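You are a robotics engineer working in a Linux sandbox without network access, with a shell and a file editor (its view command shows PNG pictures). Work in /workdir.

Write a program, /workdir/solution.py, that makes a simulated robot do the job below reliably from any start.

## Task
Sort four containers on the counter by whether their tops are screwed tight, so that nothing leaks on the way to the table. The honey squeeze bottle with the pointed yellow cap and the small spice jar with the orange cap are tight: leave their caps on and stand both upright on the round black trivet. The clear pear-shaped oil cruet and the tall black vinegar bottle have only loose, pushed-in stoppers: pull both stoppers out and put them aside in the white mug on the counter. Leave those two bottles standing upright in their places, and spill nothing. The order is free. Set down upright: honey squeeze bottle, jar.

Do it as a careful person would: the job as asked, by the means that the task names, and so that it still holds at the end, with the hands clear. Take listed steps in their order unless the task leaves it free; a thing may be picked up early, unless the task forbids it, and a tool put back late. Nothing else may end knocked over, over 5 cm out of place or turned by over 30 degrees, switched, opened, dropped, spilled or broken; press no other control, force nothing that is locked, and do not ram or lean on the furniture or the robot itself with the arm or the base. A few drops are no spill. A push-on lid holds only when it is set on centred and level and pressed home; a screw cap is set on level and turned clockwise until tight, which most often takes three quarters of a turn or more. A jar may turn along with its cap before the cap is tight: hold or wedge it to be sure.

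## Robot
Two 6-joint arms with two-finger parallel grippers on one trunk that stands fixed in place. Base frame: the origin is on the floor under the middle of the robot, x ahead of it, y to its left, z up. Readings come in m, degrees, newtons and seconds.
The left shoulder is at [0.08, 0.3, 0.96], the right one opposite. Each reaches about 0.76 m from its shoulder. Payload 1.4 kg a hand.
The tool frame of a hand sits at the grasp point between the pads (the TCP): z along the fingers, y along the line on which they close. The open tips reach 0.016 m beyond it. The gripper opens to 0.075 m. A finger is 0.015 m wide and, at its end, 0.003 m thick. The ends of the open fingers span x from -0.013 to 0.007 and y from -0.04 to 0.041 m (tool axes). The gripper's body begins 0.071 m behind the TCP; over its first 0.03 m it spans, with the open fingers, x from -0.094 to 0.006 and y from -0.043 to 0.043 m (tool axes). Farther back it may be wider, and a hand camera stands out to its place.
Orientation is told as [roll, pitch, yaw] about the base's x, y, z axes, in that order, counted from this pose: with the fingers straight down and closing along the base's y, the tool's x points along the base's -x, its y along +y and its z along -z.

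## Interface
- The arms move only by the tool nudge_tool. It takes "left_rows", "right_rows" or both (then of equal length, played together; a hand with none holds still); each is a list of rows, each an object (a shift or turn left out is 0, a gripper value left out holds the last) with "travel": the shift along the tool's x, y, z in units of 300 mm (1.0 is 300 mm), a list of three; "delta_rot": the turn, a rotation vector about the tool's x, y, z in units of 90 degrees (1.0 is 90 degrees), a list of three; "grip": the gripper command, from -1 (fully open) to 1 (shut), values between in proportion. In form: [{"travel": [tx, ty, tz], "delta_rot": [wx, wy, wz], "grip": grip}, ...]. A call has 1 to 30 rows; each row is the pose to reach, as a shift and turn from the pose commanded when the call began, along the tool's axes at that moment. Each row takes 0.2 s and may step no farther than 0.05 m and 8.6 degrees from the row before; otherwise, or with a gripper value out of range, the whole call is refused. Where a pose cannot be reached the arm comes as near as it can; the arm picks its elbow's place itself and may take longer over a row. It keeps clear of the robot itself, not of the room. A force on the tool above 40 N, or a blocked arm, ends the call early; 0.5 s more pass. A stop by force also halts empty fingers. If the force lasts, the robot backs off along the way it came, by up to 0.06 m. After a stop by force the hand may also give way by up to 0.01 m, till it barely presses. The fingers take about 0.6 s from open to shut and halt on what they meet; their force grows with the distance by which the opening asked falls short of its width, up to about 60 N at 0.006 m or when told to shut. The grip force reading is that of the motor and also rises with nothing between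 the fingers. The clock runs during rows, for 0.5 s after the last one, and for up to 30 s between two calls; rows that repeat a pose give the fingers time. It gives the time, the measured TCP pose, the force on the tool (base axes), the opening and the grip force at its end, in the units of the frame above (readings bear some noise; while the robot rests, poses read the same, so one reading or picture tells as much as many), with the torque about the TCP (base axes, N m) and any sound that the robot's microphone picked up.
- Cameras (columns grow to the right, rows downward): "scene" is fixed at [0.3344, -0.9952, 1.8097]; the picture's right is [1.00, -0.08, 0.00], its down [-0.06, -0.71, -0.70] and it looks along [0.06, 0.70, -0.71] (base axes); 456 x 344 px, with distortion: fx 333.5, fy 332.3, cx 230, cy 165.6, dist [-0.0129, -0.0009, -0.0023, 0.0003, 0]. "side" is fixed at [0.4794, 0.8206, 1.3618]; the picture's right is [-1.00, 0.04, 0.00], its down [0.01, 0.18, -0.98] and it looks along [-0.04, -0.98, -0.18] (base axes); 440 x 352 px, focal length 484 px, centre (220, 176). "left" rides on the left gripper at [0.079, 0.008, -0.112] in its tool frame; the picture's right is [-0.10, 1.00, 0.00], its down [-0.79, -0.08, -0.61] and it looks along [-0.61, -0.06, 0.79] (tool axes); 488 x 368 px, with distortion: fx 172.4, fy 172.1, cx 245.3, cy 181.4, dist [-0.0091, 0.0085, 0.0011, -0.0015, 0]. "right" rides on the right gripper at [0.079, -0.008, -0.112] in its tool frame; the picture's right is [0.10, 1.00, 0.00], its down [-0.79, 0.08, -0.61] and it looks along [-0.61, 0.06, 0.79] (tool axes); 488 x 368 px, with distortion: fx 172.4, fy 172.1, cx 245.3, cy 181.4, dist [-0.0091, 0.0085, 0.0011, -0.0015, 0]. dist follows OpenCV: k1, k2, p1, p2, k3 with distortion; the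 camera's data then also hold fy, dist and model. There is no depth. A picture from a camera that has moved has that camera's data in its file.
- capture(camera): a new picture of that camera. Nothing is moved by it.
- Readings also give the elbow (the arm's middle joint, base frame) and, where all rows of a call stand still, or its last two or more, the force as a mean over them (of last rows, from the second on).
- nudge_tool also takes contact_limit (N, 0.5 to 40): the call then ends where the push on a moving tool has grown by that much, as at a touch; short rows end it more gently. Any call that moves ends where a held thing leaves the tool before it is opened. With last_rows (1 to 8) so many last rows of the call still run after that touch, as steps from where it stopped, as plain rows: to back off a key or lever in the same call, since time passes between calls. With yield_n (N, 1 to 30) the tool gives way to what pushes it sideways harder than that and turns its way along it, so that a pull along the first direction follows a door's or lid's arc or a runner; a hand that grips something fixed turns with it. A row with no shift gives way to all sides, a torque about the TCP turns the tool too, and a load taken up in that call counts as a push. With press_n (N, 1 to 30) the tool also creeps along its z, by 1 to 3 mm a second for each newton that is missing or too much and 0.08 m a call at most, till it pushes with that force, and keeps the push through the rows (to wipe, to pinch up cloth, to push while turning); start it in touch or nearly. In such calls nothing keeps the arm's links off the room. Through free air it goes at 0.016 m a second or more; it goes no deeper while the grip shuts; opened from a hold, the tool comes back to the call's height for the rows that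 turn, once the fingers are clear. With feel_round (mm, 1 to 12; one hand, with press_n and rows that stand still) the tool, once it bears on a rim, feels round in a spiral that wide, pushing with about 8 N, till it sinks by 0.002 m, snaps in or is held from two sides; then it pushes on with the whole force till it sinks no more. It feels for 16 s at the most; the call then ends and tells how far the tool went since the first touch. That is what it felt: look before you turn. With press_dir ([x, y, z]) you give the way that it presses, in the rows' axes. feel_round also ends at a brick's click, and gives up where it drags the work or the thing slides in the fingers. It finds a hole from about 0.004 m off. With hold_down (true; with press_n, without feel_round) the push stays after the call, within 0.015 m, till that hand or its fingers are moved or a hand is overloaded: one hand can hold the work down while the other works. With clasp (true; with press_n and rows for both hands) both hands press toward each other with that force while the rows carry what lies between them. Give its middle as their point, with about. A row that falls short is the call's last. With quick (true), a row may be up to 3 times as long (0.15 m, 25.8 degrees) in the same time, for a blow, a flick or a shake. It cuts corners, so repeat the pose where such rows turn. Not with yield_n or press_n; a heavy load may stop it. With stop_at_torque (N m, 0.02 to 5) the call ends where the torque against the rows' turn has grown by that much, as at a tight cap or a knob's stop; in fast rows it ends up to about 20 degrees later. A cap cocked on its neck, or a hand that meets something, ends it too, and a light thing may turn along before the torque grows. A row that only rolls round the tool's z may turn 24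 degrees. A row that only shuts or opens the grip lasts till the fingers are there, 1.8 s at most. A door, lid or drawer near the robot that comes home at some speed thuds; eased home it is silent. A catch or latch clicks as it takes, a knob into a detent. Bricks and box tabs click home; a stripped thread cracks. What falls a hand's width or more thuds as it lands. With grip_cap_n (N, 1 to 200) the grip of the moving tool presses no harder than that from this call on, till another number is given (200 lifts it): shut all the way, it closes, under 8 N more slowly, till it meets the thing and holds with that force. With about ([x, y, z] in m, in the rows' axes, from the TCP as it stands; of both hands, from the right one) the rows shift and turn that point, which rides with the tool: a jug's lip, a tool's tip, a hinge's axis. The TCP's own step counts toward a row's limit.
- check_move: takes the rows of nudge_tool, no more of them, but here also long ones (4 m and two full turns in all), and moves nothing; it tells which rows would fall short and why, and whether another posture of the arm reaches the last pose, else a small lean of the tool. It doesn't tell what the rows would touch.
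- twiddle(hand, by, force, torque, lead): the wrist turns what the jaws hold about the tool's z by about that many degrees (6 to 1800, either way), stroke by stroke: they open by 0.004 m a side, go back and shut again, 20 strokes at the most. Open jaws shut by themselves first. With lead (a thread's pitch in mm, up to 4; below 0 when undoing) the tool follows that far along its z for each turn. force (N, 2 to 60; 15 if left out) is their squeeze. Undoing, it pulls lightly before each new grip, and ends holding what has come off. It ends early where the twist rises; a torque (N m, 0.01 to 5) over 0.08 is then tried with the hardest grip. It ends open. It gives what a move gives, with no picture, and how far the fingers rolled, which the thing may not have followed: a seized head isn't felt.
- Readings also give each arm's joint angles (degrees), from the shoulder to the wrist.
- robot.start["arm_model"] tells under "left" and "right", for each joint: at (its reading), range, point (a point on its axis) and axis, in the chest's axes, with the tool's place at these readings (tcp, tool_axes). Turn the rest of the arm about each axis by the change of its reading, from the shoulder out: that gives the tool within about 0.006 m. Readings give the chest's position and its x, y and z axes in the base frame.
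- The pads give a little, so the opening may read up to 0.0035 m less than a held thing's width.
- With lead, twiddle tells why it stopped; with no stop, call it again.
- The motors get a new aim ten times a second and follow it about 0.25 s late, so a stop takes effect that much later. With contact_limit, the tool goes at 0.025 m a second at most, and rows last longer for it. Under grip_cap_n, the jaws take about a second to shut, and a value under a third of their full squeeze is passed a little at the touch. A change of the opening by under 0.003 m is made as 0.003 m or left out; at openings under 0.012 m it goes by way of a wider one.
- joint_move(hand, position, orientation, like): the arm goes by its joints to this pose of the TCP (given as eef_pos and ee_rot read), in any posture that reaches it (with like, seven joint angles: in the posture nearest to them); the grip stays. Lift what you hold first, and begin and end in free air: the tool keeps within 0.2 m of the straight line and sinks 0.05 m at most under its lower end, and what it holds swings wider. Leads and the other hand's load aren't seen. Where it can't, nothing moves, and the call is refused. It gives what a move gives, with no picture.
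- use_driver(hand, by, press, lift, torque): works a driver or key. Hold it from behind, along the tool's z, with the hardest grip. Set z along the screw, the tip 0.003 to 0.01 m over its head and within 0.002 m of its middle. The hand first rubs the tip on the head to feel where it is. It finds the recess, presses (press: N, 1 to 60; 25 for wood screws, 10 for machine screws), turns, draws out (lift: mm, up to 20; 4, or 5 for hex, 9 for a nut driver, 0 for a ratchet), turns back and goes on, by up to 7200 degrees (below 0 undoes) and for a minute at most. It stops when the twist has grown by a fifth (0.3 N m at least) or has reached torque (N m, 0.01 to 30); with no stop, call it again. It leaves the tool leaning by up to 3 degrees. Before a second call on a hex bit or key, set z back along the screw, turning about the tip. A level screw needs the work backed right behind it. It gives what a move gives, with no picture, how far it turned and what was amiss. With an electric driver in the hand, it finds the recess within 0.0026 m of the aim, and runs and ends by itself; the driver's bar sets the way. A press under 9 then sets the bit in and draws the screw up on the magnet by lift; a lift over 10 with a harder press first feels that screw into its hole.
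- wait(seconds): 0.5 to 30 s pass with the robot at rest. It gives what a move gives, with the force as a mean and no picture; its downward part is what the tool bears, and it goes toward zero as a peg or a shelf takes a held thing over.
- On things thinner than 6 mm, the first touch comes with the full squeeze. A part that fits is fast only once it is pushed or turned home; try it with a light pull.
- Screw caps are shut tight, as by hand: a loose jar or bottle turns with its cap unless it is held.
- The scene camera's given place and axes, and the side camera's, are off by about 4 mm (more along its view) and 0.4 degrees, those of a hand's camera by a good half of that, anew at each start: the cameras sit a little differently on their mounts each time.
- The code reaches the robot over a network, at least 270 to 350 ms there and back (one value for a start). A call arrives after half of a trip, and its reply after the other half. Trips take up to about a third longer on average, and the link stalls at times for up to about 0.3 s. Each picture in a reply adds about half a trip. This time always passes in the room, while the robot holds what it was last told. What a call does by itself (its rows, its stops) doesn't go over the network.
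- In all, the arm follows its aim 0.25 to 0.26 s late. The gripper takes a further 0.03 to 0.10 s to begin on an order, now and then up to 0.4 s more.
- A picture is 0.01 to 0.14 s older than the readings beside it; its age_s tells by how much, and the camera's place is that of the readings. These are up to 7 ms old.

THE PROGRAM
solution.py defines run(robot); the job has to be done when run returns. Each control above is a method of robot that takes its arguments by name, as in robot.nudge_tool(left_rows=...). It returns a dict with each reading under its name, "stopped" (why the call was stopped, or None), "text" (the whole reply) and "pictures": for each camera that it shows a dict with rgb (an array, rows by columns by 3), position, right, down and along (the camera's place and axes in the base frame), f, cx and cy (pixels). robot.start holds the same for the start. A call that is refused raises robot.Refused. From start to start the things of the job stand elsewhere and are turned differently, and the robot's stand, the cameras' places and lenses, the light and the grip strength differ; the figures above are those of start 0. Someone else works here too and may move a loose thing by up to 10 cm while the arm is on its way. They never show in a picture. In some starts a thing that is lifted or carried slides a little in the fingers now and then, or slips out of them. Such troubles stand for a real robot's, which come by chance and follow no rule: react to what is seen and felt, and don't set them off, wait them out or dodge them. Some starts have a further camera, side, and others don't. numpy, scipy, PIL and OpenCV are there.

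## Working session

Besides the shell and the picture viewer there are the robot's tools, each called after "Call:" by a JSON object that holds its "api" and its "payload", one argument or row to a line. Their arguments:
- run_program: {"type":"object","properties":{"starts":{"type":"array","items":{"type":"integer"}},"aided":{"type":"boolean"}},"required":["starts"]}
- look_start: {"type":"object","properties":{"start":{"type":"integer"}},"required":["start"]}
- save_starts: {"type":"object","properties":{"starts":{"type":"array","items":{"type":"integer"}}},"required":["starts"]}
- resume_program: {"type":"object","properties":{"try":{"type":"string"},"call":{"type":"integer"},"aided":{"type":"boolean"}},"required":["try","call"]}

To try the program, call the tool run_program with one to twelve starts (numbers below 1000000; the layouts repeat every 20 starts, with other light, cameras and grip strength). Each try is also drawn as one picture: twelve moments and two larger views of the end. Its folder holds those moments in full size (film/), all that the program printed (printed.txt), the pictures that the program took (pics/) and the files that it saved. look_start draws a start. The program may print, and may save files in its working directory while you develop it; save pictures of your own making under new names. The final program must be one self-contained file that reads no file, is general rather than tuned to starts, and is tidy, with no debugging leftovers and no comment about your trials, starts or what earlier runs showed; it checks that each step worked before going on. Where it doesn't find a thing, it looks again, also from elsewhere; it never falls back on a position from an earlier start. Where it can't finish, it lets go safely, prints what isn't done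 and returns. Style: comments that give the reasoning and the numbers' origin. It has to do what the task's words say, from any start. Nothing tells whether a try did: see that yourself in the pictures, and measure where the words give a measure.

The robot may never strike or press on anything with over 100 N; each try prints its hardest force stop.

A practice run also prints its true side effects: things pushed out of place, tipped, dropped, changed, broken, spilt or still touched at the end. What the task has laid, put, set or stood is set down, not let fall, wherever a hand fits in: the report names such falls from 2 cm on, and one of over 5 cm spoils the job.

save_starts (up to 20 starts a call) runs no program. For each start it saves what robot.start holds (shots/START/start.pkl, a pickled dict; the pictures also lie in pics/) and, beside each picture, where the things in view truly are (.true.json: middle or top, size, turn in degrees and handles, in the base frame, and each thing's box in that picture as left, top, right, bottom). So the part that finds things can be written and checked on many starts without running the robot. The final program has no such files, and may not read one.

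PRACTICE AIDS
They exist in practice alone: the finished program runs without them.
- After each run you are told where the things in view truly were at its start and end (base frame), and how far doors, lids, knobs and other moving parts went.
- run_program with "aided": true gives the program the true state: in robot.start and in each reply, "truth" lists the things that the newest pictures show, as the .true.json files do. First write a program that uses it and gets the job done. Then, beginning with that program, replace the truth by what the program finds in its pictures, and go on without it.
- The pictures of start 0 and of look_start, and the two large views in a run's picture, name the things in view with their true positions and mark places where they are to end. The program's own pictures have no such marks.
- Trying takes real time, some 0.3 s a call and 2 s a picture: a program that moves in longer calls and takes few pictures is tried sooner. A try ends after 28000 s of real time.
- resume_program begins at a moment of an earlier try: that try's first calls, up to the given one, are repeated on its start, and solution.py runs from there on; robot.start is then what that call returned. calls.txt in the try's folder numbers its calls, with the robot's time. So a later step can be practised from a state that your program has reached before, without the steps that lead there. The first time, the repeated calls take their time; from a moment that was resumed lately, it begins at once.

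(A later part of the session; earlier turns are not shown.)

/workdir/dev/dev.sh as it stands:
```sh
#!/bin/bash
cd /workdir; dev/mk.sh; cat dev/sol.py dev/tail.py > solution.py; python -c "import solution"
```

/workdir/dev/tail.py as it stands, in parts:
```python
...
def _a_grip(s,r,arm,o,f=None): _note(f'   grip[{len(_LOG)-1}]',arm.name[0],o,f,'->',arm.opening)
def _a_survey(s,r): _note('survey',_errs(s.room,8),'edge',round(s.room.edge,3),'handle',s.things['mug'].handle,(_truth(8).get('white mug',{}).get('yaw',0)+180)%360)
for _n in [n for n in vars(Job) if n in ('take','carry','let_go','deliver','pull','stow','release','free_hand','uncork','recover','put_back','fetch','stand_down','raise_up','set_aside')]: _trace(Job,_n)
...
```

```bash
cd /workdir; cat src/d_view.py src/e_room.py
```

```text
# -------------------------------------------------------------------------- pictures

# A fixed camera's error: shift across and along its view, turn (as given with the robot).
CAMERA_SPREAD = np.array([0.003, 0.003, 0.010, 0.25, 0.25, 0.25])


def outline(parts, eye):
    """How a round thing shows to an eye at (distance, 0, height) from its foot.

    Returns points on its edges with their directions, and for each coloured part
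    points on it and points just beside it.
    """
    distance, _, eye_height = eye
    points, directions, patches = [], [], []

    def ring(radius, angle, height):
        return np.stack(np.broadcast_arrays(
            radius * np.cos(angle), radius * np.sin(angle), height), -1).reshape(-1, 3)

    for part in parts:
        radii, heights = part.profile.T
        flat = radii[0] > 2 * np.ptp(heights)
        count = int(np.clip(np.ptp(heights) / 0.010, 4, 12))
        z = heights[0] + np.ptp(heights) * (np.arange(count) + 0.5) / count
        r = np.interp(z, heights, radii)
        slope = (np.interp(z + MM, heights, radii) - np.interp(z - MM, heights, radii)) / (2 * MM)
        # The line of sight grazes the surface where its normal is square to that line.
        graze = np.arccos(np.clip((r - slope * (z - eye_height)) / distance, -0.9, 0.9))
        for angle in () if flat else (graze, -graze):
            points.append(ring(r, angle, z))
            directions.append(ring(slope, angle, 1.0))
        for end in part.rims:
            radius, height = part.profile[end]
            angle = np.linspace(-1.2, 1.2, int(np.clip(radius / 0.004, 3, 14)))
            if end and eye_height > height:  # from above, the far half is the outline
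                angle = np.r_[angle + np.pi, angle] if radius > 0.03 else angle + np.pi
            points.append(ring(radius, angle, height))
            directions.append(ring(1.0, angle + np.pi / 2, 0.0))
        if part.colour and flat:
            around = np.linspace(0, 2 * np.pi, 18, endpoint=False)
            patches.append((part.colour, ring(radii[0] * np.c_[[0.5, 0.9]], around, heights[-1]),
                            ring(radii[0] + 0.02, around, 0.0)))
        elif part.colour:
            r, z, graze = r[::2], z[::2], graze[::2]
            patches.append((part.colour, ring(r, graze * np.c_[[-0.4, 0, 0.4]], z),
                            ring(r + 0.006, graze * np.c_[[-1, 1]], z)))
    return np.vstack(points), np.vstack(directions), patches


class View:
    """A picture, prepared for matching, with the best known pose of its camera."""

    def __init__(self, camera, picture, arms):
        self.camera = camera
        self.arm = arms.get(camera)
        self.postures = [(arm, arm.joints, arm.opening, arm.load) for arm in arms.values()]
        self.focal = np.array([picture["f"], picture.get("fy", picture["f"])])
        self.centre = np.array([picture["cx"], picture["cy"]])
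        self.distortion = np.array(picture.get("dist", np.zeros(5)), float)
        self.rgb = picture["rgb"]
        self.eye = np.array(picture["position"], float)
        self.axes = np.array([picture["right"], picture["down"], picture["along"]], float).T
        self.given = self.eye, self.axes
        self.key = camera  # views with the same key show the room from the same place
        if self.arm:
            self.joints = self.arm.joints
            self.key = camera, tuple((self.joints / 6).round())
            tcp, axes, _ = forward(self.arm.side, self.joints)
            self.on_tool = axes.T @ (self.eye - tcp), axes.T @ self.axes
        self.lines = self.worktop = self.arm_depth = None
        self.likeness = {}

        log = np.log(cv2.GaussianBlur(self.rgb.astype(np.float32), (0, 0), 0.6) + 12)
        self.colour = np.dstack([log.mean(2), log[..., 0] - log[..., 1], log[..., 1] - log[..., 2]])
        gx, gy = (cv2.Scharr(self.colour, -1, *order) / 32 for order in ((1, 0), (0, 1)))
        xx, yy, xy = (gx * gx).sum(2), (gy * gy).sum(2), (gx * gy).sum(2)
        strength = np.sqrt(xx + yy) + 1e-6
        # Edges count by their direction and by how they stand out from their surroundings,
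        # so faint glass weighs nearly as much as a white mug; 0.04 is above the grain.
        scale = strength * (0.5 * strength + 0.5 * cv2.dilate(strength, np.ones((5, 5))) + 0.04)
        self.edges = np.dstack([(xx - yy) / scale, 2 * xy / scale])

    def project(self, points):
        """Column, row and depth of points in the base frame."""
        x, y, depth = np.moveaxis(((points - self.eye) @ self.axes).astype(np.float32), -1, 0)
        near = np.maximum(depth, 0.01)
        x, y = np.clip(x / near, -3, 3), np.clip(y / near, -3, 3)
        k1, k2, p1, p2 = self.distortion[:4].tolist()
        r2 = np.minimum(x * x + y * y, 4)
        gain = 1 + r2 * (k1 + k2 * r2) + 2 * (p1 * y + p2 * x)
        (fx, fy), (cx, cy) = self.focal.tolist(), self.centre.tolist()
        return fx * (x * gain + p2 * r2) + cx, fy * (y * gain + p1 * r2) + cy, depth

    def cover(self, depth, balls):
        """Draws a convex group of balls into a depth picture."""
        corners = grid([-1, 1], [-0.41, 0.41], [0])
        corners = np.vstack([corners, corners[:, [1, 0, 2]]]) @ self.axes.T
        u, v, z = self.project(balls[:, None, :3] + balls[:, 3, None, None] * corners)
        ahead = z > 0.025
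        if ahead.any():
            hull = cv2.convexHull(np.c_[u[ahead], v[ahead]].round().astype(np.int32))
            mask = cv2.fillConvexPoly(np.zeros(depth.shape, np.uint8), hull, 1) > 0
            depth[mask] = np.minimum(depth[mask], z[ahead].mean())

    def hide_arms(self):
        self.arm_depth = np.full(self.rgb.shape[:2], 9, np.float32)
        for arm, joints, opening, _ in self.postures:
            for group in arm.balls(joints, opening):
                self.cover(self.arm_depth, group)
        if self.arm:  # the camera's own fingers hide what stands between them, too
            self.arm_depth[self.arm_depth < 0.14] = 0

    def depth_with(self, things):
        """The depth of whatever may stand in front of a thing that is looked for."""
        depth = self.arm_depth.copy()
        for thing in things:
            for part in thing.parts if thing.height > 0.03 and thing.foot is not None else ():
                radii, heights = part.profile.T
                heights = np.clip(heights, heights[0] + radii[0] / 2, heights[-1] - radii[-1] / 2)
                self.cover(depth, np.c_[thing.foot + np.outer(heights, UP), radii])
        return depth

    def sample(self, image, points, depth):
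        """An image's values at points of the room, and whether those are in sight."""
        u, v, z = self.project(points)
        free = cv2.remap(depth, u, v, cv2.INTER_NEAREST, borderValue=-9)
        return cv2.remap(image, u, v, cv2.INTER_LINEAR), (free > z - 0.02) & (z > 0.03)

    def like(self, colour):
        if colour not in self.likeness:
            mean, spread = COLOURS[colour]
            off = ((self.colour - self.worktop - mean) / spread).astype(np.float32)
            self.likeness[colour] = np.exp(-0.5 * (off * off).sum(2))
        return self.likeness[colour]

    def match(self, parts, feet, depth):
        """For each of the feet: how well the thing shows there, and how much is in sight.

        Both are shares of the whole thing. Edges and colours count a half each.
        """
        away = self.eye - feet
        points, directions, patches = outline(
            parts, (np.median(norm(away[:, :2])), 0, np.median(away[:, 2])))
        facing = transposed(turn(2, np.degrees(np.arctan2(away[:, 1], away[:, 0]))))
        on_edge = feet[:, None] + points @ facing
        edges, seen = self.sample(self.edges, on_edge, depth)
        u, v, _ = self.project(on_edge)
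        u2, v2, _ = self.project(on_edge + MM * directions @ facing)
        du, dv = u2 - u, v2 - v
        along = (edges[..., 0] * (dv * dv - du * du) - edges[..., 1] * 2 * du * dv)
        score = (along / (du * du + dv * dv + 1e-9) * seen).mean(1)
        tint = np.zeros(len(feet))
        for colour, on, beside in patches:
            inside, seen_on = self.sample(self.like(colour), feet[:, None] + on @ facing, depth)
            outside, _ = self.sample(self.like(colour), feet[:, None] + beside @ facing, depth)
            tint += ((inside - outside.mean(1, keepdims=True)) * seen_on).mean(1) / len(patches)
        return (score + tint) / 2, seen.mean(1)

    def level(self, doubt):
        """Turns the camera so that the straight edges in the picture run with the room.

        Cupboards and appliances stand square to the base frame, so each long edge lies in
        a plane with one of its axes. Doubt is how far the camera may be off, in degrees.
        """
        grey = (255 * (self.rgb.mean(2) / 255) ** 0.6).astype(np.uint8)
        ends = cv2.createLineSegmentDetector().detect(grey)[0]
        if ends is None:
            return
        ends = ends.reshape(-1, 2, 2).astype(float)
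        length = norm(ends[:, 0] - ends[:, 1])
        column, row = ends.mean(1).astype(int).T
        room = cv2.erode(self.arm_depth, np.ones((9, 9)))[row, column] > 5
        ends, length = ends[room & (length > 14)], length[room & (length > 14)]
        if len(ends) < 15:
            return
        lens = np.array([[self.focal[0], 0, self.centre[0]], [0, self.focal[1], self.centre[1]],
                         [0, 0, 1]])
        rays = cv2.undistortPoints(ends.reshape(-1, 1, 2), lens, self.distortion).reshape(-1, 2, 2)
        rays = np.dstack([rays, np.ones((len(rays), 2))]) @ self.axes.T
        normals = np.cross(rays[:, 0], rays[:, 1])
        normals /= norm(normals)[:, None]
        turns = from_vector(grid(*[span(-np.ceil(2.5 * doubt), 2.5 * doubt, 1.0)] * 3))
        misfit = np.degrees(abs(turns @ normals.T).min(1))
        best = turns[np.argmax(np.exp(-0.5 * (misfit / 0.8) ** 2) @ length)]
        spread = np.hypot(0.15, np.degrees(0.25 / length))  # a quarter pixel over the length
        for _ in range(12):
            turned = normals @ best.T
            axis = abs(turned).argmin(1)
            misfit = np.degrees(turned[np.arange(len(axis)), axis])
            weight = (spread * (1 + (misfit / spread / 1.5) ** 2)) ** -2.0
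            slopes = np.cross(turned, np.eye(3)[axis])
            certainty = slopes.T @ (weight[:, None] * slopes) + np.eye(3) / doubt ** 2
            pull = slopes.T @ (weight * misfit) + to_vector(best) / doubt ** 2
            best = from_vector(-np.linalg.solve(certainty, pull)) @ best
        self.axes = best @ self.axes
        self.lines = self.axes, np.linalg.inv(certainty)


# -------------------------------------------------------------------------- the room

SHOWS = 0.22  # a thing matches with 0.3 to 0.7 where it stands, and with under 0.2 elsewhere
FAINT = 0.16  # the glass cruet may match as little as this


@dataclass
class Sighting:
    """Where a point on a thing's axis lay in a camera's axes."""
    view: View
    thing: Thing
    stand: int
    height: float
    place: np.ndarray
    weights: np.ndarray  # takes an error of that place to standard deviations


class Room:
    """What is known about the things, the worktop and the cameras."""

    def __init__(self, arms):
        self.arms = arms
        self.things = make_things()
        self.camera_errors = {}  # of the fixed cameras
        self.worktop = {}  # its colour in each camera
        self.levelled = {}  # the views whose straight edges gave their turn
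        self.sightings = {}
        self.places = {}  # (thing, stand) -> x, y
        self.edge = None  # x of the worktop's front edge

    def standing(self, but=()):
        return [t for t in self.things.values() if t.foot is not None and t not in but]

    def camera_poses(self, views, error=None):
        """Places and axes of one camera in these views, given its error."""
        arm = views[0].arm
        if arm is None:
            error = self.camera_errors[views[0].camera] if error is None else error
            eye, axes = views[0].given
            return (np.tile(eye + axes @ error[:3], (len(views), 1)),
                    np.tile(from_vector(error[3:]) @ axes, (len(views), 1, 1)))
        error = arm.error if error is None else error
        tcp, axes, _ = arm.place(np.array([view.joints for view in views]), error)
        shifts = np.array([view.on_tool[0] for view in views]) + error[12:15]
        turns = from_vector(error[15:]) @ np.array([view.on_tool[1] for view in views])
        return tcp + np.einsum("nij,nj->ni", axes, shifts), axes @ turns

    def aim(self, view):
        """Gives a view the pose that the calibration holds for its camera."""
        view.eye, view.axes = (x[0] for x in self.camera_poses([view]))
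        view.hide_arms()
        if view.worktop is None:
            view.worktop = self.worktop.get(view.camera)

    def add(self, view):
        if view.arm is None:
            self.camera_errors.setdefault(view.camera, np.zeros(6))
        known = view.arm is None or sum(v.arm is view.arm for v in self.levelled.values()) > 1
        self.aim(view)
        view.level(0.7 if known else 4.0)
        if view.lines:
            self.levelled[view.key] = view
        # The middle of the worktop is bare for the most part, so the median is its colour.
        middle = grid(span(0.52, 0.70, 0.01), span(-0.55, 0.3, 0.01), [COUNTER])
        colours, seen = view.sample(view.colour, middle[None], view.arm_depth)
        if seen.mean() > 0.25 and view.eye[2] > COUNTER + 0.18:
            view.worktop = self.worktop[view.camera] = np.median(colours[seen], 0)

    def calibrate(self):
        """Fits the errors of arms and cameras, and the things' places, to all that was seen."""
        cameras = {name: (arm.error, ARM_SPREAD) for name, arm in self.arms.items()}
        cameras.update({name: (e, CAMERA_SPREAD) for name, e in self.camera_errors.items()})
        stands = list({(s.thing, s.stand): None for s in self.sightings.values()})
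        spread = np.concatenate([s for _, s in cameras.values()] + [[0.01] * 2 * len(stands)])
        guess = np.concatenate([e for e, _ in cameras.values()] + [self.places[s] for s in stands])
        cuts = np.cumsum([len(e) for e, _ in cameras.values()])

        # An arm's play and its sag differ from pose to pose by about 0.25 degrees.
        turns, sights = [], []
        for i, name in enumerate(cameras):
            views = [v for v in self.levelled.values() if v.camera == name]
            if views:
                play = np.eye(3) * (0.25 if name in self.arms else 0.05) ** 2
                turns.append((i, views, np.array([v.lines[0] for v in views]),
                              np.array([whitening(v.lines[1] + play) for v in views])))
            seen = [s for s in self.sightings.values() if s.view.camera == name]
            if seen:
                sights.append((i, [s.view for s in seen],
                               [stands.index((s.thing, s.stand)) for s in seen],
                               *(np.array([getattr(s, item) for s in seen])
                                 for item in ("height", "place", "weights"))))

        def softened(weights, misfit):  # one false match must not drag the others along
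            misfit = np.einsum("nij,nj->ni", weights, misfit)
            return (misfit / (1 + (misfit ** 2).sum(1, keepdims=True) / 6) ** 0.4).ravel()

        def misfits(scaled):
            *errors, places = np.split(scaled * spread, cuts)
            out = [scaled[:cuts[-1]], (scaled - guess / spread)[cuts[-1]:] / 10]
            for i, views, axes, weights in turns:
                fitted = self.camera_poses(views, errors[i])[1]
                out.append(softened(weights, to_vector(axes @ transposed(fitted))))
            for i, views, which, heights, seen_at, weights in sights:
                eyes, axes = self.camera_poses(views, errors[i])
                rays = np.c_[places.reshape(-1, 2)[which], heights] - eyes
                out.append(softened(weights, np.einsum("nji,nj->ni", axes, rays) - seen_at))
            return np.concatenate(out)

        fit = least_squares(misfits, guess / spread, ftol=1e-3, max_nfev=15)
        *errors, places = np.split(fit.x * spread, cuts)
        for (error, _), fitted in zip(cameras.values(), errors):
            error[:] = fitted
        self.places.update(zip(stands, places.reshape(-1, 2)))
        for thing in self.standing():
            thing.foot = np.r_[self.places[thing, thing.stand], thing.foot[2]]

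    def put(self, thing, foot):
        """Notes a new place of a thing; earlier sightings don't tell about this one."""
        thing.foot = np.array(foot, float)
        thing.stand += 1
        self.places[thing, thing.stand] = thing.foot[:2]

    @contextmanager
    def supposing(self, thing, foot):
        """Lets a plan see a thing at another place."""
        kept, thing.foot = thing.foot, foot
        try:
            yield
        finally:
            thing.foot = kept

    def support(self, thing, xy):
        """The height at which this thing would stand at these places."""
        trivet = self.things["trivet"]
        if thing is trivet or trivet.foot is None:
            return np.full(xy.shape[:-1], COUNTER)
        return COUNTER + trivet.height * (norm(xy - trivet.foot[:2]) < trivet.radius)

    def measure(self, view, thing, foot, doubt, parts=None):
        """Fits a thing to one picture near a foot that may be off by doubt.

        Returns its foot, the covariance of that, the height of the middle of what is in
        sight, and how well it matches; or None if too little of it is in sight.
        """
        parts = parts or thing.parts
        depth = view.depth_with(self.standing(but=[thing]))
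        heights = np.linspace(parts[0].profile[0, 1], parts[-1].profile[-1, 1], 12)
        seen = view.sample(view.edges, (foot + np.outer(heights, UP))[None], depth)[1][0]
        if seen.sum() < 3:
            return None
        height = heights[seen].mean()
        ray = foot + height * UP - view.eye
        reach = norm(ray)
        across = np.cross(ray, UP) / norm(ray[:2])
        pixel = reach / view.focal[0]
        # One step is a pixel across the line of sight, or 2 % of the distance along it.
        steps = np.array([pixel * across, pixel * np.cross(across, ray) / reach, 0.02 * ray])
        limits = np.ceil(np.clip(doubt / norm(steps), 2, 20))
        trials = grid(*(span(-n, n, step) for n, step in zip(limits, (1, 1, limits[2] / 2))))
        score, _ = view.match(parts, foot + trials @ steps, depth)
        best = trials[np.argmax(score - 0.02 * ((trials / limits) ** 2).sum(1))]
        around = grid(span(-2.5, 2.5, 0.5), span(-2.5, 2.5, 0.5), span(-5, 5, 1))
        score, seen = view.match(parts, foot + (best + around) @ steps, depth)
        in_sight = seen[score.argmax()]
        if in_sight < 0.25:
            return None
        # The sharper the peak of the match, the surer the place. What an even spread over
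        # the trials would give tells nothing, and is taken off.
        weight = np.exp((score - score.max()) / 0.012)
        sharp = np.cov(around.T, aweights=weight, ddof=0) + np.diag([0.1, 0.1, 0.5])
        values, vectors = np.linalg.eigh(np.linalg.inv(sharp) - np.linalg.inv(np.cov(around.T)))
        covariance = steps.T @ (vectors / np.maximum(values, 0.002)) @ vectors.T @ steps
        found = foot + (best + np.average(around, 0, weight)) @ steps
        return found, covariance, height, score.max() / in_sight

    def sight(self, views, things, doubt):
        """Measures the things in the views and calibrates anew with that."""
        for view in views:
            for thing in things:
                result = self.measure(view, thing, thing.foot, doubt)
                if result and result[3] > SHOWS:
                    foot, covariance, height, _ = result
                    ray = foot + height * UP - view.eye
                    play = np.hypot(0.001, norm(ray) * (0.004 if view.arm else 0.001))
                    covariance = view.axes.T @ covariance @ view.axes + np.eye(3) * play ** 2
                    self.sightings[view.key, thing, thing.stand] = Sighting(
                        view, thing, thing.stand, thing.foot[2] + height, ray @ view.axes,
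                        whitening(covariance))
        self.calibrate()
        for view in views:
            self.aim(view)

    def search(self, thing, views, xs, ys, slack):
        """How well the views together show a thing on a grid of places.

        Slack is the number of cells by which the views may disagree. Returns the feet,
        the mean match at each, and in how many views' worth it is in sight there.
        """
        places = grid(xs, ys)
        feet = np.c_[places, self.support(thing, places)]
        others = self.standing(but=[thing])
        total, sight = np.zeros((2, len(feet)))
        for view in views:
            depth = view.depth_with(others)
            score, seen = np.hstack([view.match(thing.parts, some, depth)
                                     for some in np.array_split(feet, len(feet) // 2000 + 1)])
            total += maximum_filter(score.reshape(len(xs), -1), 2 * slack + 1).ravel()
            sight += seen
        match = total / (sight + 0.5)
        for other in others:
            if min(other.height, thing.height) > 0.03:
                match[norm(places - other.foot[:2]) < other.radius + thing.radius - 0.01] = 0
        return feet, match, sight


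def whitening(covariance):
    return np.linalg.cholesky(np.linalg.inv(covariance)).T
```

```bash
cd /workdir; cat src/f_plan.py
```

```text
# -------------------------------------------------------------------------- planning

AROUND_STOPPER = 0.06
# A loaded hand hangs up to 12 mm lower than it is told. It lifts just enough for that, so
# that a thing that slips stays upright, and by a little more for the trivet's rim.
LIFT, LIFT_ON_TRIVET = 0.016, 0.023
AMPLE = 0.025  # more clearance than this gains nothing: the places are good to about 5 mm
TIGHT = 0.005
POSE_SCALE = np.array([1, 1, 1, 0.004, 0.004])  # a degree counts as much as 4 mm
# Ways to come at a thing: from how far back and how far up. From 0.08 m back the open
# fingertips are still 3 cm short of it, and the camera sees it between them.
APPROACHES = ((0.08, 0.0), (0.08, 0.04), (0.05, 0.07))
HARDEST_PULL = 32  # push fits hold up to about 25 N; the arm's friction takes some more


@dataclass
class Grasp:
    arm: Arm
    foot: np.ndarray  # of the thing
    hold: tuple
    pose: np.ndarray
    before: np.ndarray  # the pose from which the hand comes in a straight line
    merit: float  # the clearance, less something for an awkward posture

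    def at(self, foot):
        """The same grasp of a thing that stands a little elsewhere."""
        return replace(self, foot=foot, pose=shifted(self.pose, foot - self.foot),
                       before=shifted(self.before, foot - self.foot))

    def load(self, thing, low=0.0):
        """The balls of the thing, from a height upward, in the axes of the tool."""
        balls = thing.balls(low)
        return np.c_[(balls[:, :3] + self.foot - self.pose[:3]) @ tool_axes(self.pose), balls[:, 3]]


def shifted(pose, shift):
    return pose + shift @ np.eye(3, 5)


def between(first, last, count):
    share = np.linspace(0, 1, count)[:, None]
    return first[..., None, :] * (1 - share) + last[..., None, :] * share


def box_distance(*gaps):
    """Distance to a block that is open to all other sides, from the gaps to its faces."""
    gaps = np.array(gaps)
    return np.sqrt((np.maximum(gaps, 0) ** 2).sum(0)) + np.minimum(gaps.max(0), 0)


def arm_distance(balls, others):
    """From each ball to the nearest of the others."""
    gaps, nearest = cKDTree(others[:, :3]).query(balls[..., :3], 3, distance_upper_bound=0.14)
    return (gaps - np.r_[others[:, 3], 0][nearest]).min(-1) - balls[..., 3]


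class Planner:
    """Chooses grasps and ways that keep clear of everything known."""

    def __init__(self, room):
        self.room = room
        self.random = np.random.default_rng(0)

    def other(self, arm):
        return next(a for a in self.room.arms.values() if a is not arm)

    def clearance(self, arm, joints, opening, load=None, without=(), target=None, alone=False):
        """The least gap between an arm and its surroundings, for each posture.

        The target is a thing that the fingers are meant to come close to. Things in
        `without` are taken as gone, and so is the other arm if alone is set.
        """
        room = self.room
        reachable = ~np.isnan(joints).any(-1)
        least = np.full(reachable.shape, -1.0)
        if not reachable.any():
            return least
        balls = np.concatenate(arm.balls(joints[reachable], opening, load), -2)
        x, _, z, radius = np.moveaxis(balls, -1, 0)
        # Heights are known better than places, so flat tops may be passed more closely.
        gap = 2 * box_distance(room.edge - x, z - COUNTER) - radius
        # From the worktop's edge, the dishes begin at 0.28 m, the appliances behind them at
        # 0.34 m, and the microwave's shelf, 0.38 m above the worktop, at 0.24 m.
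        back = max([room.edge + 0.28] + [t.foot[0] + t.radius + 0.02 for t in room.standing()])
        gap = np.minimum(gap, box_distance(back - x, z - COUNTER - 0.06))
        gap = np.minimum(gap, back + 0.06 - x)
        gap = np.minimum(gap, box_distance(room.edge + 0.24 - x, COUNTER + 0.38 - z))
        for thing in room.standing(but=without):
            distance = thing.distance(balls[..., :3] - thing.foot)
            if thing.height < 0.03:
                distance = 2 * distance - radius
            gap = np.minimum(gap, distance + 0.012 * (thing is target))
        gap -= radius
        if not alone:
            other = self.other(arm)
            others = np.vstack(other.balls(other.joints, other.opening, other.load))
            gap = np.minimum(gap, arm_distance(balls, others) - 0.012)  # the robot's own margin
        least[reachable] = gap.min(-1)
        return least

    @staticmethod
    def awkwardness(joints):
        """A price, in metres of clearance, for a nearly straight elbow and a twisted wrist."""
        return MM * (0.4 * np.maximum(45 - joints[..., 2], 0) + 0.03 * abs(joints[..., 4])
                     + 0.3 * np.maximum(joints[..., 3] - 75, 0))

    def grasps(self, arm, thing, foot, holds, opening=OPEN, approaches=APPROACHES):
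        """The ways in which an arm can take a thing that stands at foot, the best first.

        Holds are rows of (height, depth, pitch, price). Without approaches the hand
        is taken to hold the thing already.
        """
        bearing = np.degrees(np.arctan2(foot[1] - 0.3 * arm.side, foot[0] - 0.06))
        which, yaw = grid(np.arange(len(holds)), bearing + span(-60, 60, 7.5)).T
        holds = np.array(holds)[which.astype(int)]
        height, depth, pitch, price = holds.T
        ahead = turn(2, yaw)[..., 0]
        poses = np.c_[foot + depth[:, None] * ahead + height[:, None] * UP, yaw, pitch]
        scene = {"target": thing} if approaches else {"without": [thing]}
        with self.room.supposing(thing, foot):
            joints = arm.solve(poses)
            gap = self.clearance(arm, joints, opening, alone=True, **scene)
            price = price + self.awkwardness(joints)
            order = np.argsort(price - np.minimum(gap, AMPLE))
            order = order[gap[order] > TIGHT][:120]
            back, up = np.array(approaches or [(0, 0)]).T[..., None, None]
            before = shifted(poses[order], up * UP - back * ahead[order])
            way = arm.solve(between(poses[order], before, 5)[..., 1:, :])
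            gaps = self.clearance(arm, way, opening, alone=True, **scene).min(-1)
        merits = np.minimum(np.minimum(gaps, gap[order]), AMPLE) - price[order] - 0.03 * up[..., 0]
        merits[gaps < TIGHT] = -1
        found = [Grasp(arm, foot, tuple(holds[i]), poses[i], before[best, n], merits[best, n])
                 for n, (i, best) in enumerate(zip(order, merits.argmax(0))) if merits[best, n] > -1]
        return sorted(found, key=lambda grasp: -grasp.merit)

    def picks(self, arm, thing, count):
        """The best grasp for each of the best few holds of a thing."""
        picks = {}
        for pick in self.grasps(arm, thing, thing.foot, thing.holds):
            picks.setdefault(pick.hold, pick)
        return dict(list(picks.items())[:count])

    def free_spots(self, thing, near):
        """Places on the bare front of the worktop, the nearest first."""
        room = self.room
        spots = grid(room.edge + span(0.055, 0.23, 0.025), span(-0.35, 0.35, 0.025), [COUNTER])
        # Only between the things is the worktop known to be bare: the stove lies beside it.
        sides = [t.foot[1] for t in room.standing()]
        spots = spots[(spots[:, 1] > min(sides)) & (spots[:, 1] < max(sides))]
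        for other in room.standing(but=[thing]):
            spots = spots[other.distance(spots - other.foot + min(0.06, other.height) * UP)
                          > thing.radius + 0.025]
        return spots[np.argsort(norm(spots - near))]

    def carries(self, thing, spots):
        """Pairs of a grasp and a way to set the thing down with it, the best first.

        Spots are pairs of a foot and a price. A hand keeps its pitch from one to the
        other, so the thing stays upright; it may turn, as the things are round.
        """
        pairs = []
        for arm in self.room.arms.values():
            picks = self.picks(arm, thing, 8)
            for foot, price in spots if picks else ():
                puts = self.grasps(arm, thing, foot, list(picks), thing.loose_opening)
                for put in {put.hold: put for put in reversed(puts)}.values():
                    merits = picks[put.hold].merit, put.merit
                    pairs.append((min(merits) + 0.3 * max(merits) - price, picks[put.hold], put))
        return [pair[1:] for pair in sorted(pairs, key=lambda pair: -pair[0])]

    def carry_route(self, thing, pick, put):
        """The way of a lifted thing, just clear of the worktop and of where it is put."""
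        height = max(pick.foot[2], put.foot[2])
        height += LIFT_ON_TRIVET if height > COUNTER + 0.01 else LIFT
        start, goal = (shifted(g.pose, (height - g.foot[2]) * UP) for g in (pick, put))
        return self.route(pick.arm, start, goal, thing.width(pick.hold[0]), pick.load(thing),
                          upright=True, without=[thing])

    def first_with_route(self, thing, plans):
        """The first of some plans whose carry has a way; a low way is worth looking on for."""
        fallback = None
        for plan in plans[:2] + plans[2::4][:5]:
            if plan[0] is plan[1]:
                return plan
            way = self.carry_route(thing, *plan[:2])
            if way is not None and np.ptp(way[:, 2]) < 0.012:
                return plan
            fallback = fallback or (plan if way is not None else None)
        return fallback

    def delivery(self, thing):
        """A pick and a put that bring a thing to the trivet; or None."""
        return self.first_with_route(thing, self.carries(thing, self.trivet_spots(thing)))

    def relay(self, thing):
        """A pick and a put that bring a thing to where it can be delivered from; or None."""
        trivet = self.room.things["trivet"]
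        spots = self.free_spots(thing, 0.7 * thing.foot + 0.3 * trivet.foot)
        for spot in spots[::3][:8]:
            plan = self.first_with_route(thing, self.carries(thing, [(spot, 0)]))
            with self.room.supposing(thing, spot):
                onward = plan and self.delivery(thing)
            if onward and onward[0].merit > 0.008:
                return plan
        return None

    def homecoming(self, bottle):
        """A pick and a put that bring a bottle back to its place, turned as it was; or None."""
        pairs = []
        for arm in self.room.arms.values():
            puts = self.grasps(arm, bottle, bottle.place, bottle.holds)
            for pick in self.grasps(arm, bottle, bottle.foot, bottle.holds):
                for put in puts:
                    off = abs(bottle.turned + put.pose[3] - pick.pose[3])
                    if put.hold == pick.hold and off < 22:
                        pairs.append((min(pick.merit, put.merit) - 0.0005 * off, pick, put))
        pairs.sort(key=lambda pair: -pair[0])
        return self.first_with_route(bottle, [pair[1:] for pair in pairs])

    def refuge(self, thing, grasp, spots):
        """A put at the first of the spots to which a hand can bring what it holds; or None."""
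        for foot in spots:
            for put in self.grasps(grasp.arm, thing, foot, [grasp.hold], thing.loose_opening)[:2]:
                if self.carry_route(thing, grasp, put) is not None:
                    return put
        return None

    def trivet_spots(self, thing):
        """35 mm from the middle, two things stand well apart and well inside the rim.

        The first goes to the far side, where it isn't in the way of the second.
        """
        trivet = self.room.things["trivet"]
        outward = trivet.foot - [0.06, -0.3, 0]
        spots = []
        for angle in span(-150, 180, 30):
            offset = turn(2, angle) @ np.r_[outward[:2], 0] * 0.035 / norm(outward[:2])
            foot = trivet.foot + offset + trivet.height * UP
            gap = min(norm(other.foot[:2] - foot[:2]) - other.radius - thing.radius
                      for other in self.room.standing(but=[thing, trivet]))
            if gap > 0.012:
                spots.append((foot, 0.004 * abs(angle) / 180 + max(0.03 - gap, 0)))
        return spots

    def pulls(self, holder, bottle, spot):
        """Grasps of the other hand at a bottle's stopper, with room to spring up."""
        puller, collar = self.other(holder), bottle.stopper.body[0].profile
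        # The pads' middles lie 3 mm above the TCP. At this height an arm reaches farthest
        # with its fingers pointing a little up, but then its camera sees less of the bottle.
        holds = grid([collar[:, 1].mean() - 0.003], [0.005], span(-16, 16, 8), [0])
        holds[:, 3] = 0.0003 * np.maximum(-holds[:, 2], 0)
        grasps = self.grasps(puller, bottle, spot, holds, AROUND_STOPPER, APPROACHES[:2])
        if not grasps:
            return []
        # When the stopper gives, the soft arm jumps to where it was told to be.
        joints = puller.solve(np.array([grasp.pose for grasp in grasps]))
        jump = between(joints, puller.braced(joints, HARDEST_PULL), 8)
        load = grasps[0].load(bottle, collar[0, 1])
        gaps = self.clearance(puller, jump, 0.027, load, [bottle], alone=True).min(1)
        fit = (gaps > 0.010) & (jump[:, -1, 2] > 18) & (jump[:, -1, 3] > JOINT_LOW[3])
        return [grasp for grasp, good in zip(grasps, fit) if good]

    def team(self, holds, pulls):
        """Of these grasps of the two hands, the pair that goes together best."""
        best = None
        if holds and pulls:
            puller = pulls[0].arm
            ways = puller.solve(np.array([between(p.pose, p.before, 3) for p in pulls]))
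            balls = np.concatenate(puller.balls(ways, AROUND_STOPPER), -2)
            for hold in holds:
                others = np.vstack(hold.arm.balls(hold.arm.solve(hold.pose), 0.05))
                for pull, gap in zip(pulls, arm_distance(balls, others).min((1, 2))):
                    # Hands at less than a right angle hide the stopper from the camera.
                    apart = abs(pull.pose[3] - hold.pose[3])
                    merit = min(gap, pull.merit, hold.merit) - 0.0001 * max(90 - apart, 0)
                    if gap > 0.010 and (best is None or merit > best[0]):
                        best = merit, hold, pull
        return best

    def uncorking(self, bottle):
        """A plan of (pick, hold, pull) for a bottle's stopper; or None.

        Where only one arm reaches a bottle, it brings the bottle to a spot that both
        reach: pick is its grasp at the bottle's place, hold the same grasp at the spot.
        """
        plans = []
        holders = [arm for arm in self.room.arms.values() if len(self.releases(self.other(arm)))]
        for holder in holders:
            grasps = self.grasps(holder, bottle, bottle.foot, bottle.holds)
            here = self.team(grasps[:40], self.pulls(holder, bottle, bottle.foot))
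            if here:
                plans.append((here[0], here[1], here[1], here[2]))
        for holder in holders:
            picks = self.picks(holder, bottle, 4)
            for spot in self.free_spots(bottle, bottle.foot) if picks else ():
                price = 0.008 + 0.04 * norm(spot - bottle.foot)
                better = [plan for plan in plans if plan[0] > AMPLE - 0.005 - price]
                if len(better) > 8 or any(plan[1] is plan[2] for plan in better):
                    break
                pulls = self.pulls(holder, bottle, spot)
                holds = pulls and self.grasps(holder, bottle, spot, list(picks), 0.05, ())
                there = self.team(holds[:20], pulls)
                if there:
                    pick = picks[there[1].hold]
                    plans.append((min(there[0], pick.merit) - price, pick, there[1], there[2]))
        plans.sort(key=lambda plan: -plan[0])
        return self.first_with_route(bottle, [plan[1:] for plan in plans])

    def releases(self, arm, alone=True):
        """Poses that hold a stopper in the mug's mouth, which is too narrow for the hand."""
        mug = self.room.things["mug"]
        bearing = np.degrees(np.arctan2(mug.foot[1] - 0.3 * arm.side, mug.foot[0] - 0.06))
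        height, pitch, yaw = grid(span(0.005, 0.025, 0.005), span(5, 45, 10),
                                  bearing + span(-60, 60, 15)).T
        # In a steep hand the spout leans forward, so the collar stays short of the middle.
        short = 0.008 * np.sin(np.radians(pitch))[:, None] * turn(2, yaw)[..., 0]
        poses = np.c_[mug.foot + (mug.height + height[:, None]) * UP - short, yaw, pitch]
        joints = arm.solve(between(poses, shifted(poses, 0.04 * UP), 3))
        gap = self.clearance(arm, joints, 0.036, target=mug, alone=alone).min(1)
        merit = np.minimum(gap, AMPLE) - 1.1 * height - self.awkwardness(joints[:, 0])
        order = np.argsort(-merit)
        return poses[order[gap[order] > 0.015]]

    def route(self, arm, start, goal, opening, load=None, upright=False, **scene):
        """Poses from start to goal with straight, free ways between them; or None.

        The cheapest way is sought through a cloud of poses, and then straightened. With
        upright the pitch is kept and height is dear, so what slips hasn't far to fall.
        """
        ends = np.array([start, goal])
        end_gaps = self.clearance(arm, arm.solve(ends), opening, load, **scene) - 0.002

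        def toll(poses):  # the price of a metre of way
            gap = self.clearance(arm, arm.solve(poses), opening, load, **scene)
            price = 1 + (np.maximum(AMPLE - gap, 0) / 0.007) ** 2
            if load is not None:
                price += np.maximum(self.room.edge + 0.03 - poses[:, 0], 0) / 0.01
                price += upright * np.maximum(poses[:, 2] - ends[:, 2].max(), 0) / 0.01
            # Near an end that is tight itself, it is enough that the gap widens.
            away = norm((poses[:, None] - ends) * POSE_SCALE)
            return np.where(gap > np.minimum(0.008, (end_gaps + 0.1 * away).min(1)), price, np.inf)

        def fare(a, b):
            length = norm((a - b) * POSE_SCALE)
            return 0.03 + length * toll(between(a, b, int(length / 0.012) + 3)).mean()

        if end_gaps.min() < -0.5:
            return None
        if fare(start, goal) < 0.04 + 1.3 * norm((start - goal) * POSE_SCALE):
            return ends
        low = ends.min(0) - [0.17, 0.10, 0.2 if upright else 0, 30, 0]
        high = ends.max(0) + [0.07, 0.10, 0.14, 30, 0 if upright else 10]
        cloud = self.random.uniform(low, high, (4000, 5))
        near_ends = np.repeat(ends, 300, 0) + (cloud[:600] - cloud[600:1200]) * 0.25
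        steps = grid([0, 0.03, 0.06, 0.10], [0, 0.03, 0.06, 0.10])[1:]
        backed_off = [shifted(end, up * UP - back * turn(2, end[3])[:, 0])
                      for end in ends for back, up in steps]
        nodes = np.vstack([ends, backed_off, near_ends, cloud])
        nodes[2:, 2] = np.maximum(nodes[2:, 2], ends[:, 2].min())
        tolls = toll(nodes)
        nodes, tolls = nodes[tolls < np.inf], tolls[tolls < np.inf]
        scaled = nodes * POSE_SCALE
        lengths, near = cKDTree(scaled).query(scaled, min(21, len(nodes)))
        a, b = np.repeat(np.arange(len(nodes)), near.shape[1]), near.ravel()
        graph = csr_matrix((lengths.ravel() * (tolls[a] + tolls[b]) / 2 + 0.003, (a, b)))
        graph = graph.maximum(graph.T)
        fares = {}
        for _ in range(150):
            total, came_from = dijkstra(graph, indices=0, return_predecessors=True)
            if np.isinf(total[1]):
                break
            way = [1]
            while way[0]:
                way.insert(0, came_from[way[0]])
            for a, b in zip(way, way[1:]):
                if (a, b) not in fares:
                    fares[a, b] = fare(nodes[a], nodes[b])
                    if np.isinf(fares[a, b]):
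                        graph[a, b] = graph[b, a] = np.inf
            if all(fares[leg] < np.inf for leg in zip(way, way[1:])):
                best = [(0, [start])]
                for node in nodes[way[1:]]:
                    best.append(min(((cost + fare(poses[-1], node), poses + [node])
                                     for cost, poses in best), key=lambda way: way[0]))
                return np.array(best[-1][1])
        return None
```

```bash
cd /workdir; cat src/g_drive.py src/h_look.py; cat dev/ed.py dev/rp.py; sed -i "s/s.things\['mug'\].handle/s.mug.handle/" dev/tail.py; dev/dev.sh
```

```text
# ---------------------------------------------------------------------------- moving

BRISK, GENTLE = 0.022, 0.009  # mean step of a row: in free air; with a load or near things
FRICTION = np.array([0.2, 0.4, 0.47, 0.47, 0.3, 0.3])  # by how much a moving joint trails


class Driver:
    """Takes the arms through true poses, and keeps their readings."""

    def __init__(self, robot):
        self.robot = robot
        self.arms = {"left": Arm("left", 1), "right": Arm("right", -1)}
        self.pops = 0  # how many the microphone has picked up
        for arm in self.arms.values():
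            arm.read(robot.start)
            arm.told = arm.joints

    def nudge(self, rows, **options):
        """One call of the robot; Trouble if that ends early."""
        try:
            reply = self.robot.nudge_tool(
                **{arm.name + "_rows": its for arm, its in rows.items()}, **options)
        except self.robot.Refused as refusal:
            raise Trouble(f"a move was refused: {refusal}") from None
        for arm in self.arms.values():
            arm.read(reply)
        self.pops += any("heard" in line and "pop" in line for line in reply["text"].splitlines())
        if reply["stopped"] or "out of reach" in reply["text"]:
            for arm in rows:  # the robot now holds the measured pose
                arm.told = arm.joints
            raise Trouble(reply["stopped"] or "a pose was out of reach")

    def play(self, tables):
        """Plays a table of joint angles for each arm that is to move, a row at a time."""
        tables = {arm: np.vstack([arm.told, table]) for arm, table in tables.items()}
        while True:  # a row may step 0.05 m and 8.6 degrees, so longer ones are halved
            poses = {arm: forward(arm.side, table)[:2] for arm, table in tables.items()}
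            long = np.flatnonzero(np.any([
                (norm(np.diff(tcp, axis=0)) > 0.048)
                | (norm(to_vector(transposed(axes[:-1]) @ axes[1:])) > 8.3)
                for tcp, axes in poses.values()], 0))
            if not len(long):
                break
            tables = {arm: np.insert(table, long + 1, (table[long] + table[long + 1]) / 2, 0)
                      for arm, table in tables.items()}
        count = len(next(iter(tables.values())))
        for part in np.array_split(np.arange(1, count), (count + 28) // 30):
            rows, now = {}, part[0] - 1
            for arm, (tcp, axes) in poses.items():
                rows[arm] = [{"travel": ((tcp[i] - tcp[now]) @ axes[now] / 0.3).tolist(),
                              "delta_rot": (to_vector(axes[now].T @ axes[i]) / 90).tolist()}
                             for i in part]
            self.nudge(rows)
            for arm, table in tables.items():
                arm.told = table[part[-1]]

    def move(self, arm, way, pace):
        """Follows straight legs through poses, easing in and out so the arm doesn't swing."""
        for first, last in zip(way, way[1:]):
            count = int(np.clip(norm((last - first) * POSE_SCALE) / pace + 2, 2, 29))
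            share = (1 - np.cos(np.pi * np.r_[np.arange(1, count + 1) / count, 1]))[:, None] / 2
            joints = arm.solve(first + share * (last - first), slack=5)
            if np.isnan(joints).any():
                raise Trouble(f"the {arm.name} arm can't reach a pose on its way")
            steps = np.diff(joints, axis=0, prepend=[arm.joints])
            steps[-2:] = steps[-3]  # the last way of each joint counts while it comes to rest
            self.play({arm: arm.braced(joints, arm.weight) + FRICTION * np.tanh(steps / 0.05)})
            if norm(arm.pose()[:2] - last[:2]) > 0.018:  # friction alone leaves under 8 mm
                raise Trouble(f"the {arm.name} hand is held back on its way")

    def settle(self, arm, pose):
        """Friction leaves the joints a little short; asking for that much more makes it up."""
        wanted = arm.solve(pose, slack=5)
        for _ in range(5):
            miss = arm.pose() - pose
            if norm(miss[:3]) < 0.0025 and norm(miss[3:]) < 1.5:
                return
            if norm(miss[:3]) > 0.03 or np.isnan(wanted).any():
                raise Trouble(f"the {arm.name} hand stays {norm(miss[:3]) / MM:.0f} mm off its aim")
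            self.play({arm: [arm.told + wanted - arm.joints] * 2})

    def weigh(self, arm, pose):
        """Learns the weight of a load from how far the hand hangs off the pose it was told."""
        for _ in range(3):
            sag = pose[2] - arm.pose()[2]
            if abs(sag) < 0.006:
                return
            give = arm.pose(arm.braced(arm.joints, 1.0))[2] - arm.pose()[2]  # metres a newton
            arm.weight += 0.7 * sag / give  # the rest is friction
            self.move(arm, [pose, pose], GENTLE)

    def relax(self, *arms):
        """Tells arms to be where they are, which takes off all push and pull."""
        for arm in arms:
            arm.weight = 0.0
        self.play({arm: between(arm.told, arm.joints, 5)[1:] for arm in arms})

    def grip(self, arm, opening, force=None):
        options = {"grip_cap_n": force} if force else {}
        self.nudge({arm: [{"grip": 1 - 2 * min(opening / OPEN, 1)}] * 3}, **options)


# --------------------------------------------------------------------------- looking

FAR_MOVE = 0.13  # someone may move a thing by 0.1 m


class Lookout:
    """Takes pictures, and keeps the room up to date with them."""

    def __init__(self, robot, room):
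        self.robot, self.room = robot, room
        self.fixed = [camera for camera in robot.start["pictures"] if camera not in room.arms]

    def view(self, camera, picture=None):
        picture = picture or self.robot.capture(camera=camera)["pictures"][camera]
        view = View(camera, picture, self.room.arms)
        self.room.add(view)
        return view

    def loose(self):
        """The things that stand free of both hands."""
        return self.room.standing(but=[arm.holds for arm in self.room.arms.values()])

    def find(self, views, things):
        """Looks for things all over the worktop; one that doesn't show stays unknown."""
        room = self.room
        for view in views:
            room.aim(view)
        xs, ys = span(0.36, 0.86, 0.004), span(-0.75, 0.55, 0.004)  # all that an arm reaches
        for thing in things:
            # Until three things have been sighted, the cameras disagree by a centimetre.
            rough = len(room.standing()) < 3
            feet, match, _ = room.search(thing, views, xs, ys, 2 if rough else 1)
            if match.max() > FAINT:
                room.put(thing, feet[match.argmax()])
                if rough and len(room.standing()) == 3:
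                    room.sight(views, room.standing(), 0.018)
        room.sight(views, self.loose(), 0.008)

    def find_edge(self, views):
        """Just under the worktop, the cupboards' wood shows up to its front edge."""
        xs = span(0.25, 0.60, 0.003)
        points = grid(xs, span(-0.5, 0.5, 0.01), [COUNTER - 0.03]).reshape(len(xs), -1, 3)
        wood, sight = np.zeros((2, len(xs)))
        for view in views:
            if view.arm:
                likeness, seen = view.sample(view.like("wood"), points, view.arm_depth)
                wood += ((likeness > 0.2) & seen).sum(1)
                sight += seen.sum(1)
        edge = xs[np.argmax(np.cumsum((wood - 0.3 * sight) / (sight + 20)))]
        self.room.edge = min([edge] + [t.foot[0] - t.radius for t in self.room.standing()])

    def find_handle(self, views):
        """The direction in which a thin white bow stands out from the mug."""
        mug = self.room.things["mug"]
        angles = span(0, 355, 5)
        bow = HANDLE[1:-1]
        outward = (bow - [0.04, 0, 0.052]) / norm(bow - [0.04, 0, 0.052])[:, None]
        white = np.zeros(len(angles))
        for view in views:
            depth = view.depth_with(self.room.standing(but=[mug]))
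            (inside, _), (on, seen), (outside, _) = (
                view.sample(view.like("white"),
                            mug.foot + (bow + off * outward) @ transposed(turn(2, angles)), depth)
                for off in (-0.011, 0, 0.011))
            white += (np.maximum(on - np.maximum(inside, outside), 0) * seen).sum(1)
        mug.handle = angles[np.argmax(np.roll(white, 1) + 2 * white + np.roll(white, -1))]

    def showing(self, thing, views, foot):
        """The best match of a thing right around a foot, and how much is in sight there."""
        near = span(-0.006, 0.006, 0.0015)
        _, match, sight = self.room.search(thing, views, foot[0] + near, foot[1] + near, 1)
        return match.max(), sight[match.argmax()]

    def follow(self, views):
        """Notes which things stand elsewhere than they did, and returns them."""
        room, moved = self.room, []
        for thing in self.loose():
            around = span(-FAR_MOVE, FAR_MOVE, 0.004)
            feet, match, _ = room.search(thing, views, thing.foot[0] + around,
                                         thing.foot[1] + around, 1)
            best = feet[match.argmax()]
            if norm(best - thing.foot) > 0.012:
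                here, sight = self.showing(thing, views, thing.foot)
                there, _ = self.showing(thing, views, best)
                # Where its place is hidden, only a clear match elsewhere counts.
                if there > max(here + 0.06, FAINT if sight > 0.6 else SHOWS + 0.05):
                    room.put(thing, best)
                    moved.append(thing)
        return moved

    def look(self, *arms):
        """Looks with these hands and the fixed cameras; returns the views and what has moved."""
        views = [self.view(camera) for camera in [arm.name for arm in arms] + self.fixed]
        moved = self.follow(views)
        self.room.sight(views, self.loose(), 0.008)
        if self.room.things["mug"] in moved:
            self.find_handle(views)
        return views, moved

    def locate(self, view, thing, foot, parts=None):
        """Where a hand's own picture puts a thing that is expected at foot; or None.

        What is left of the arm's error cancels between this picture and the next short move.
        """
        result = self.room.measure(view, thing, foot, 0.008, parts)
        if not result or result[3] < FAINT:
            return None
        doubt = np.diag([0.004, 0.004, 0.002]) ** 2
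        noise = result[1] + np.eye(3) * MM ** 2
        return foot + doubt @ np.linalg.solve(doubt + noise, result[0] - foot)


def sub(p,*pairs):
    s=open(p).read()
    for a,b in zip(pairs[::2],pairs[1::2]):
        assert s.count(a)==1,(p,a,s.count(a)); s=s.replace(a,b)
    open(p,'w').write(s)
def cut(p,a,b,new):
    s=open(p).read(); i=s.index(a); j=s.index(b,i); open(p,'w').write(s[:i]+new+s[j:])
"""Replays a logged try offline with the module that made it (or one that makes the same calls)."""
import sys,pickle,importlib; sys.path.insert(0,'dev')
import numpy as np
np.set_printoptions(precision=3,suppress=True,linewidth=190)
NAME=dict(mug='white mug',jar='turmeric jar',honey='honey bottle',vinegar='balsamic vinegar bottle',trivet='trivet',cruet='olive oil cruet')
class End(Exception): pass
class Replay:
    class Refused(Exception): pass
    def __init__(s,f): s.L=pickle.load(open(f,'rb')); s.start=s.L[0][2]; s.i=0
    def __getattr__(s,k):
        def g(**kw):
            s.i+=1
            if s.i>=len(s.L) or s.L[s.i][0]!=k: raise End(s.i)
            return s.L[s.i][2]
        return g
    def truth(s,name,n=4):
        for _,_,r in s.L[s.i:max(s.i-n,0):-1]:
            for t in r.get('truth') or []:
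                if t['name']==name and 'centre' in t: return t
```

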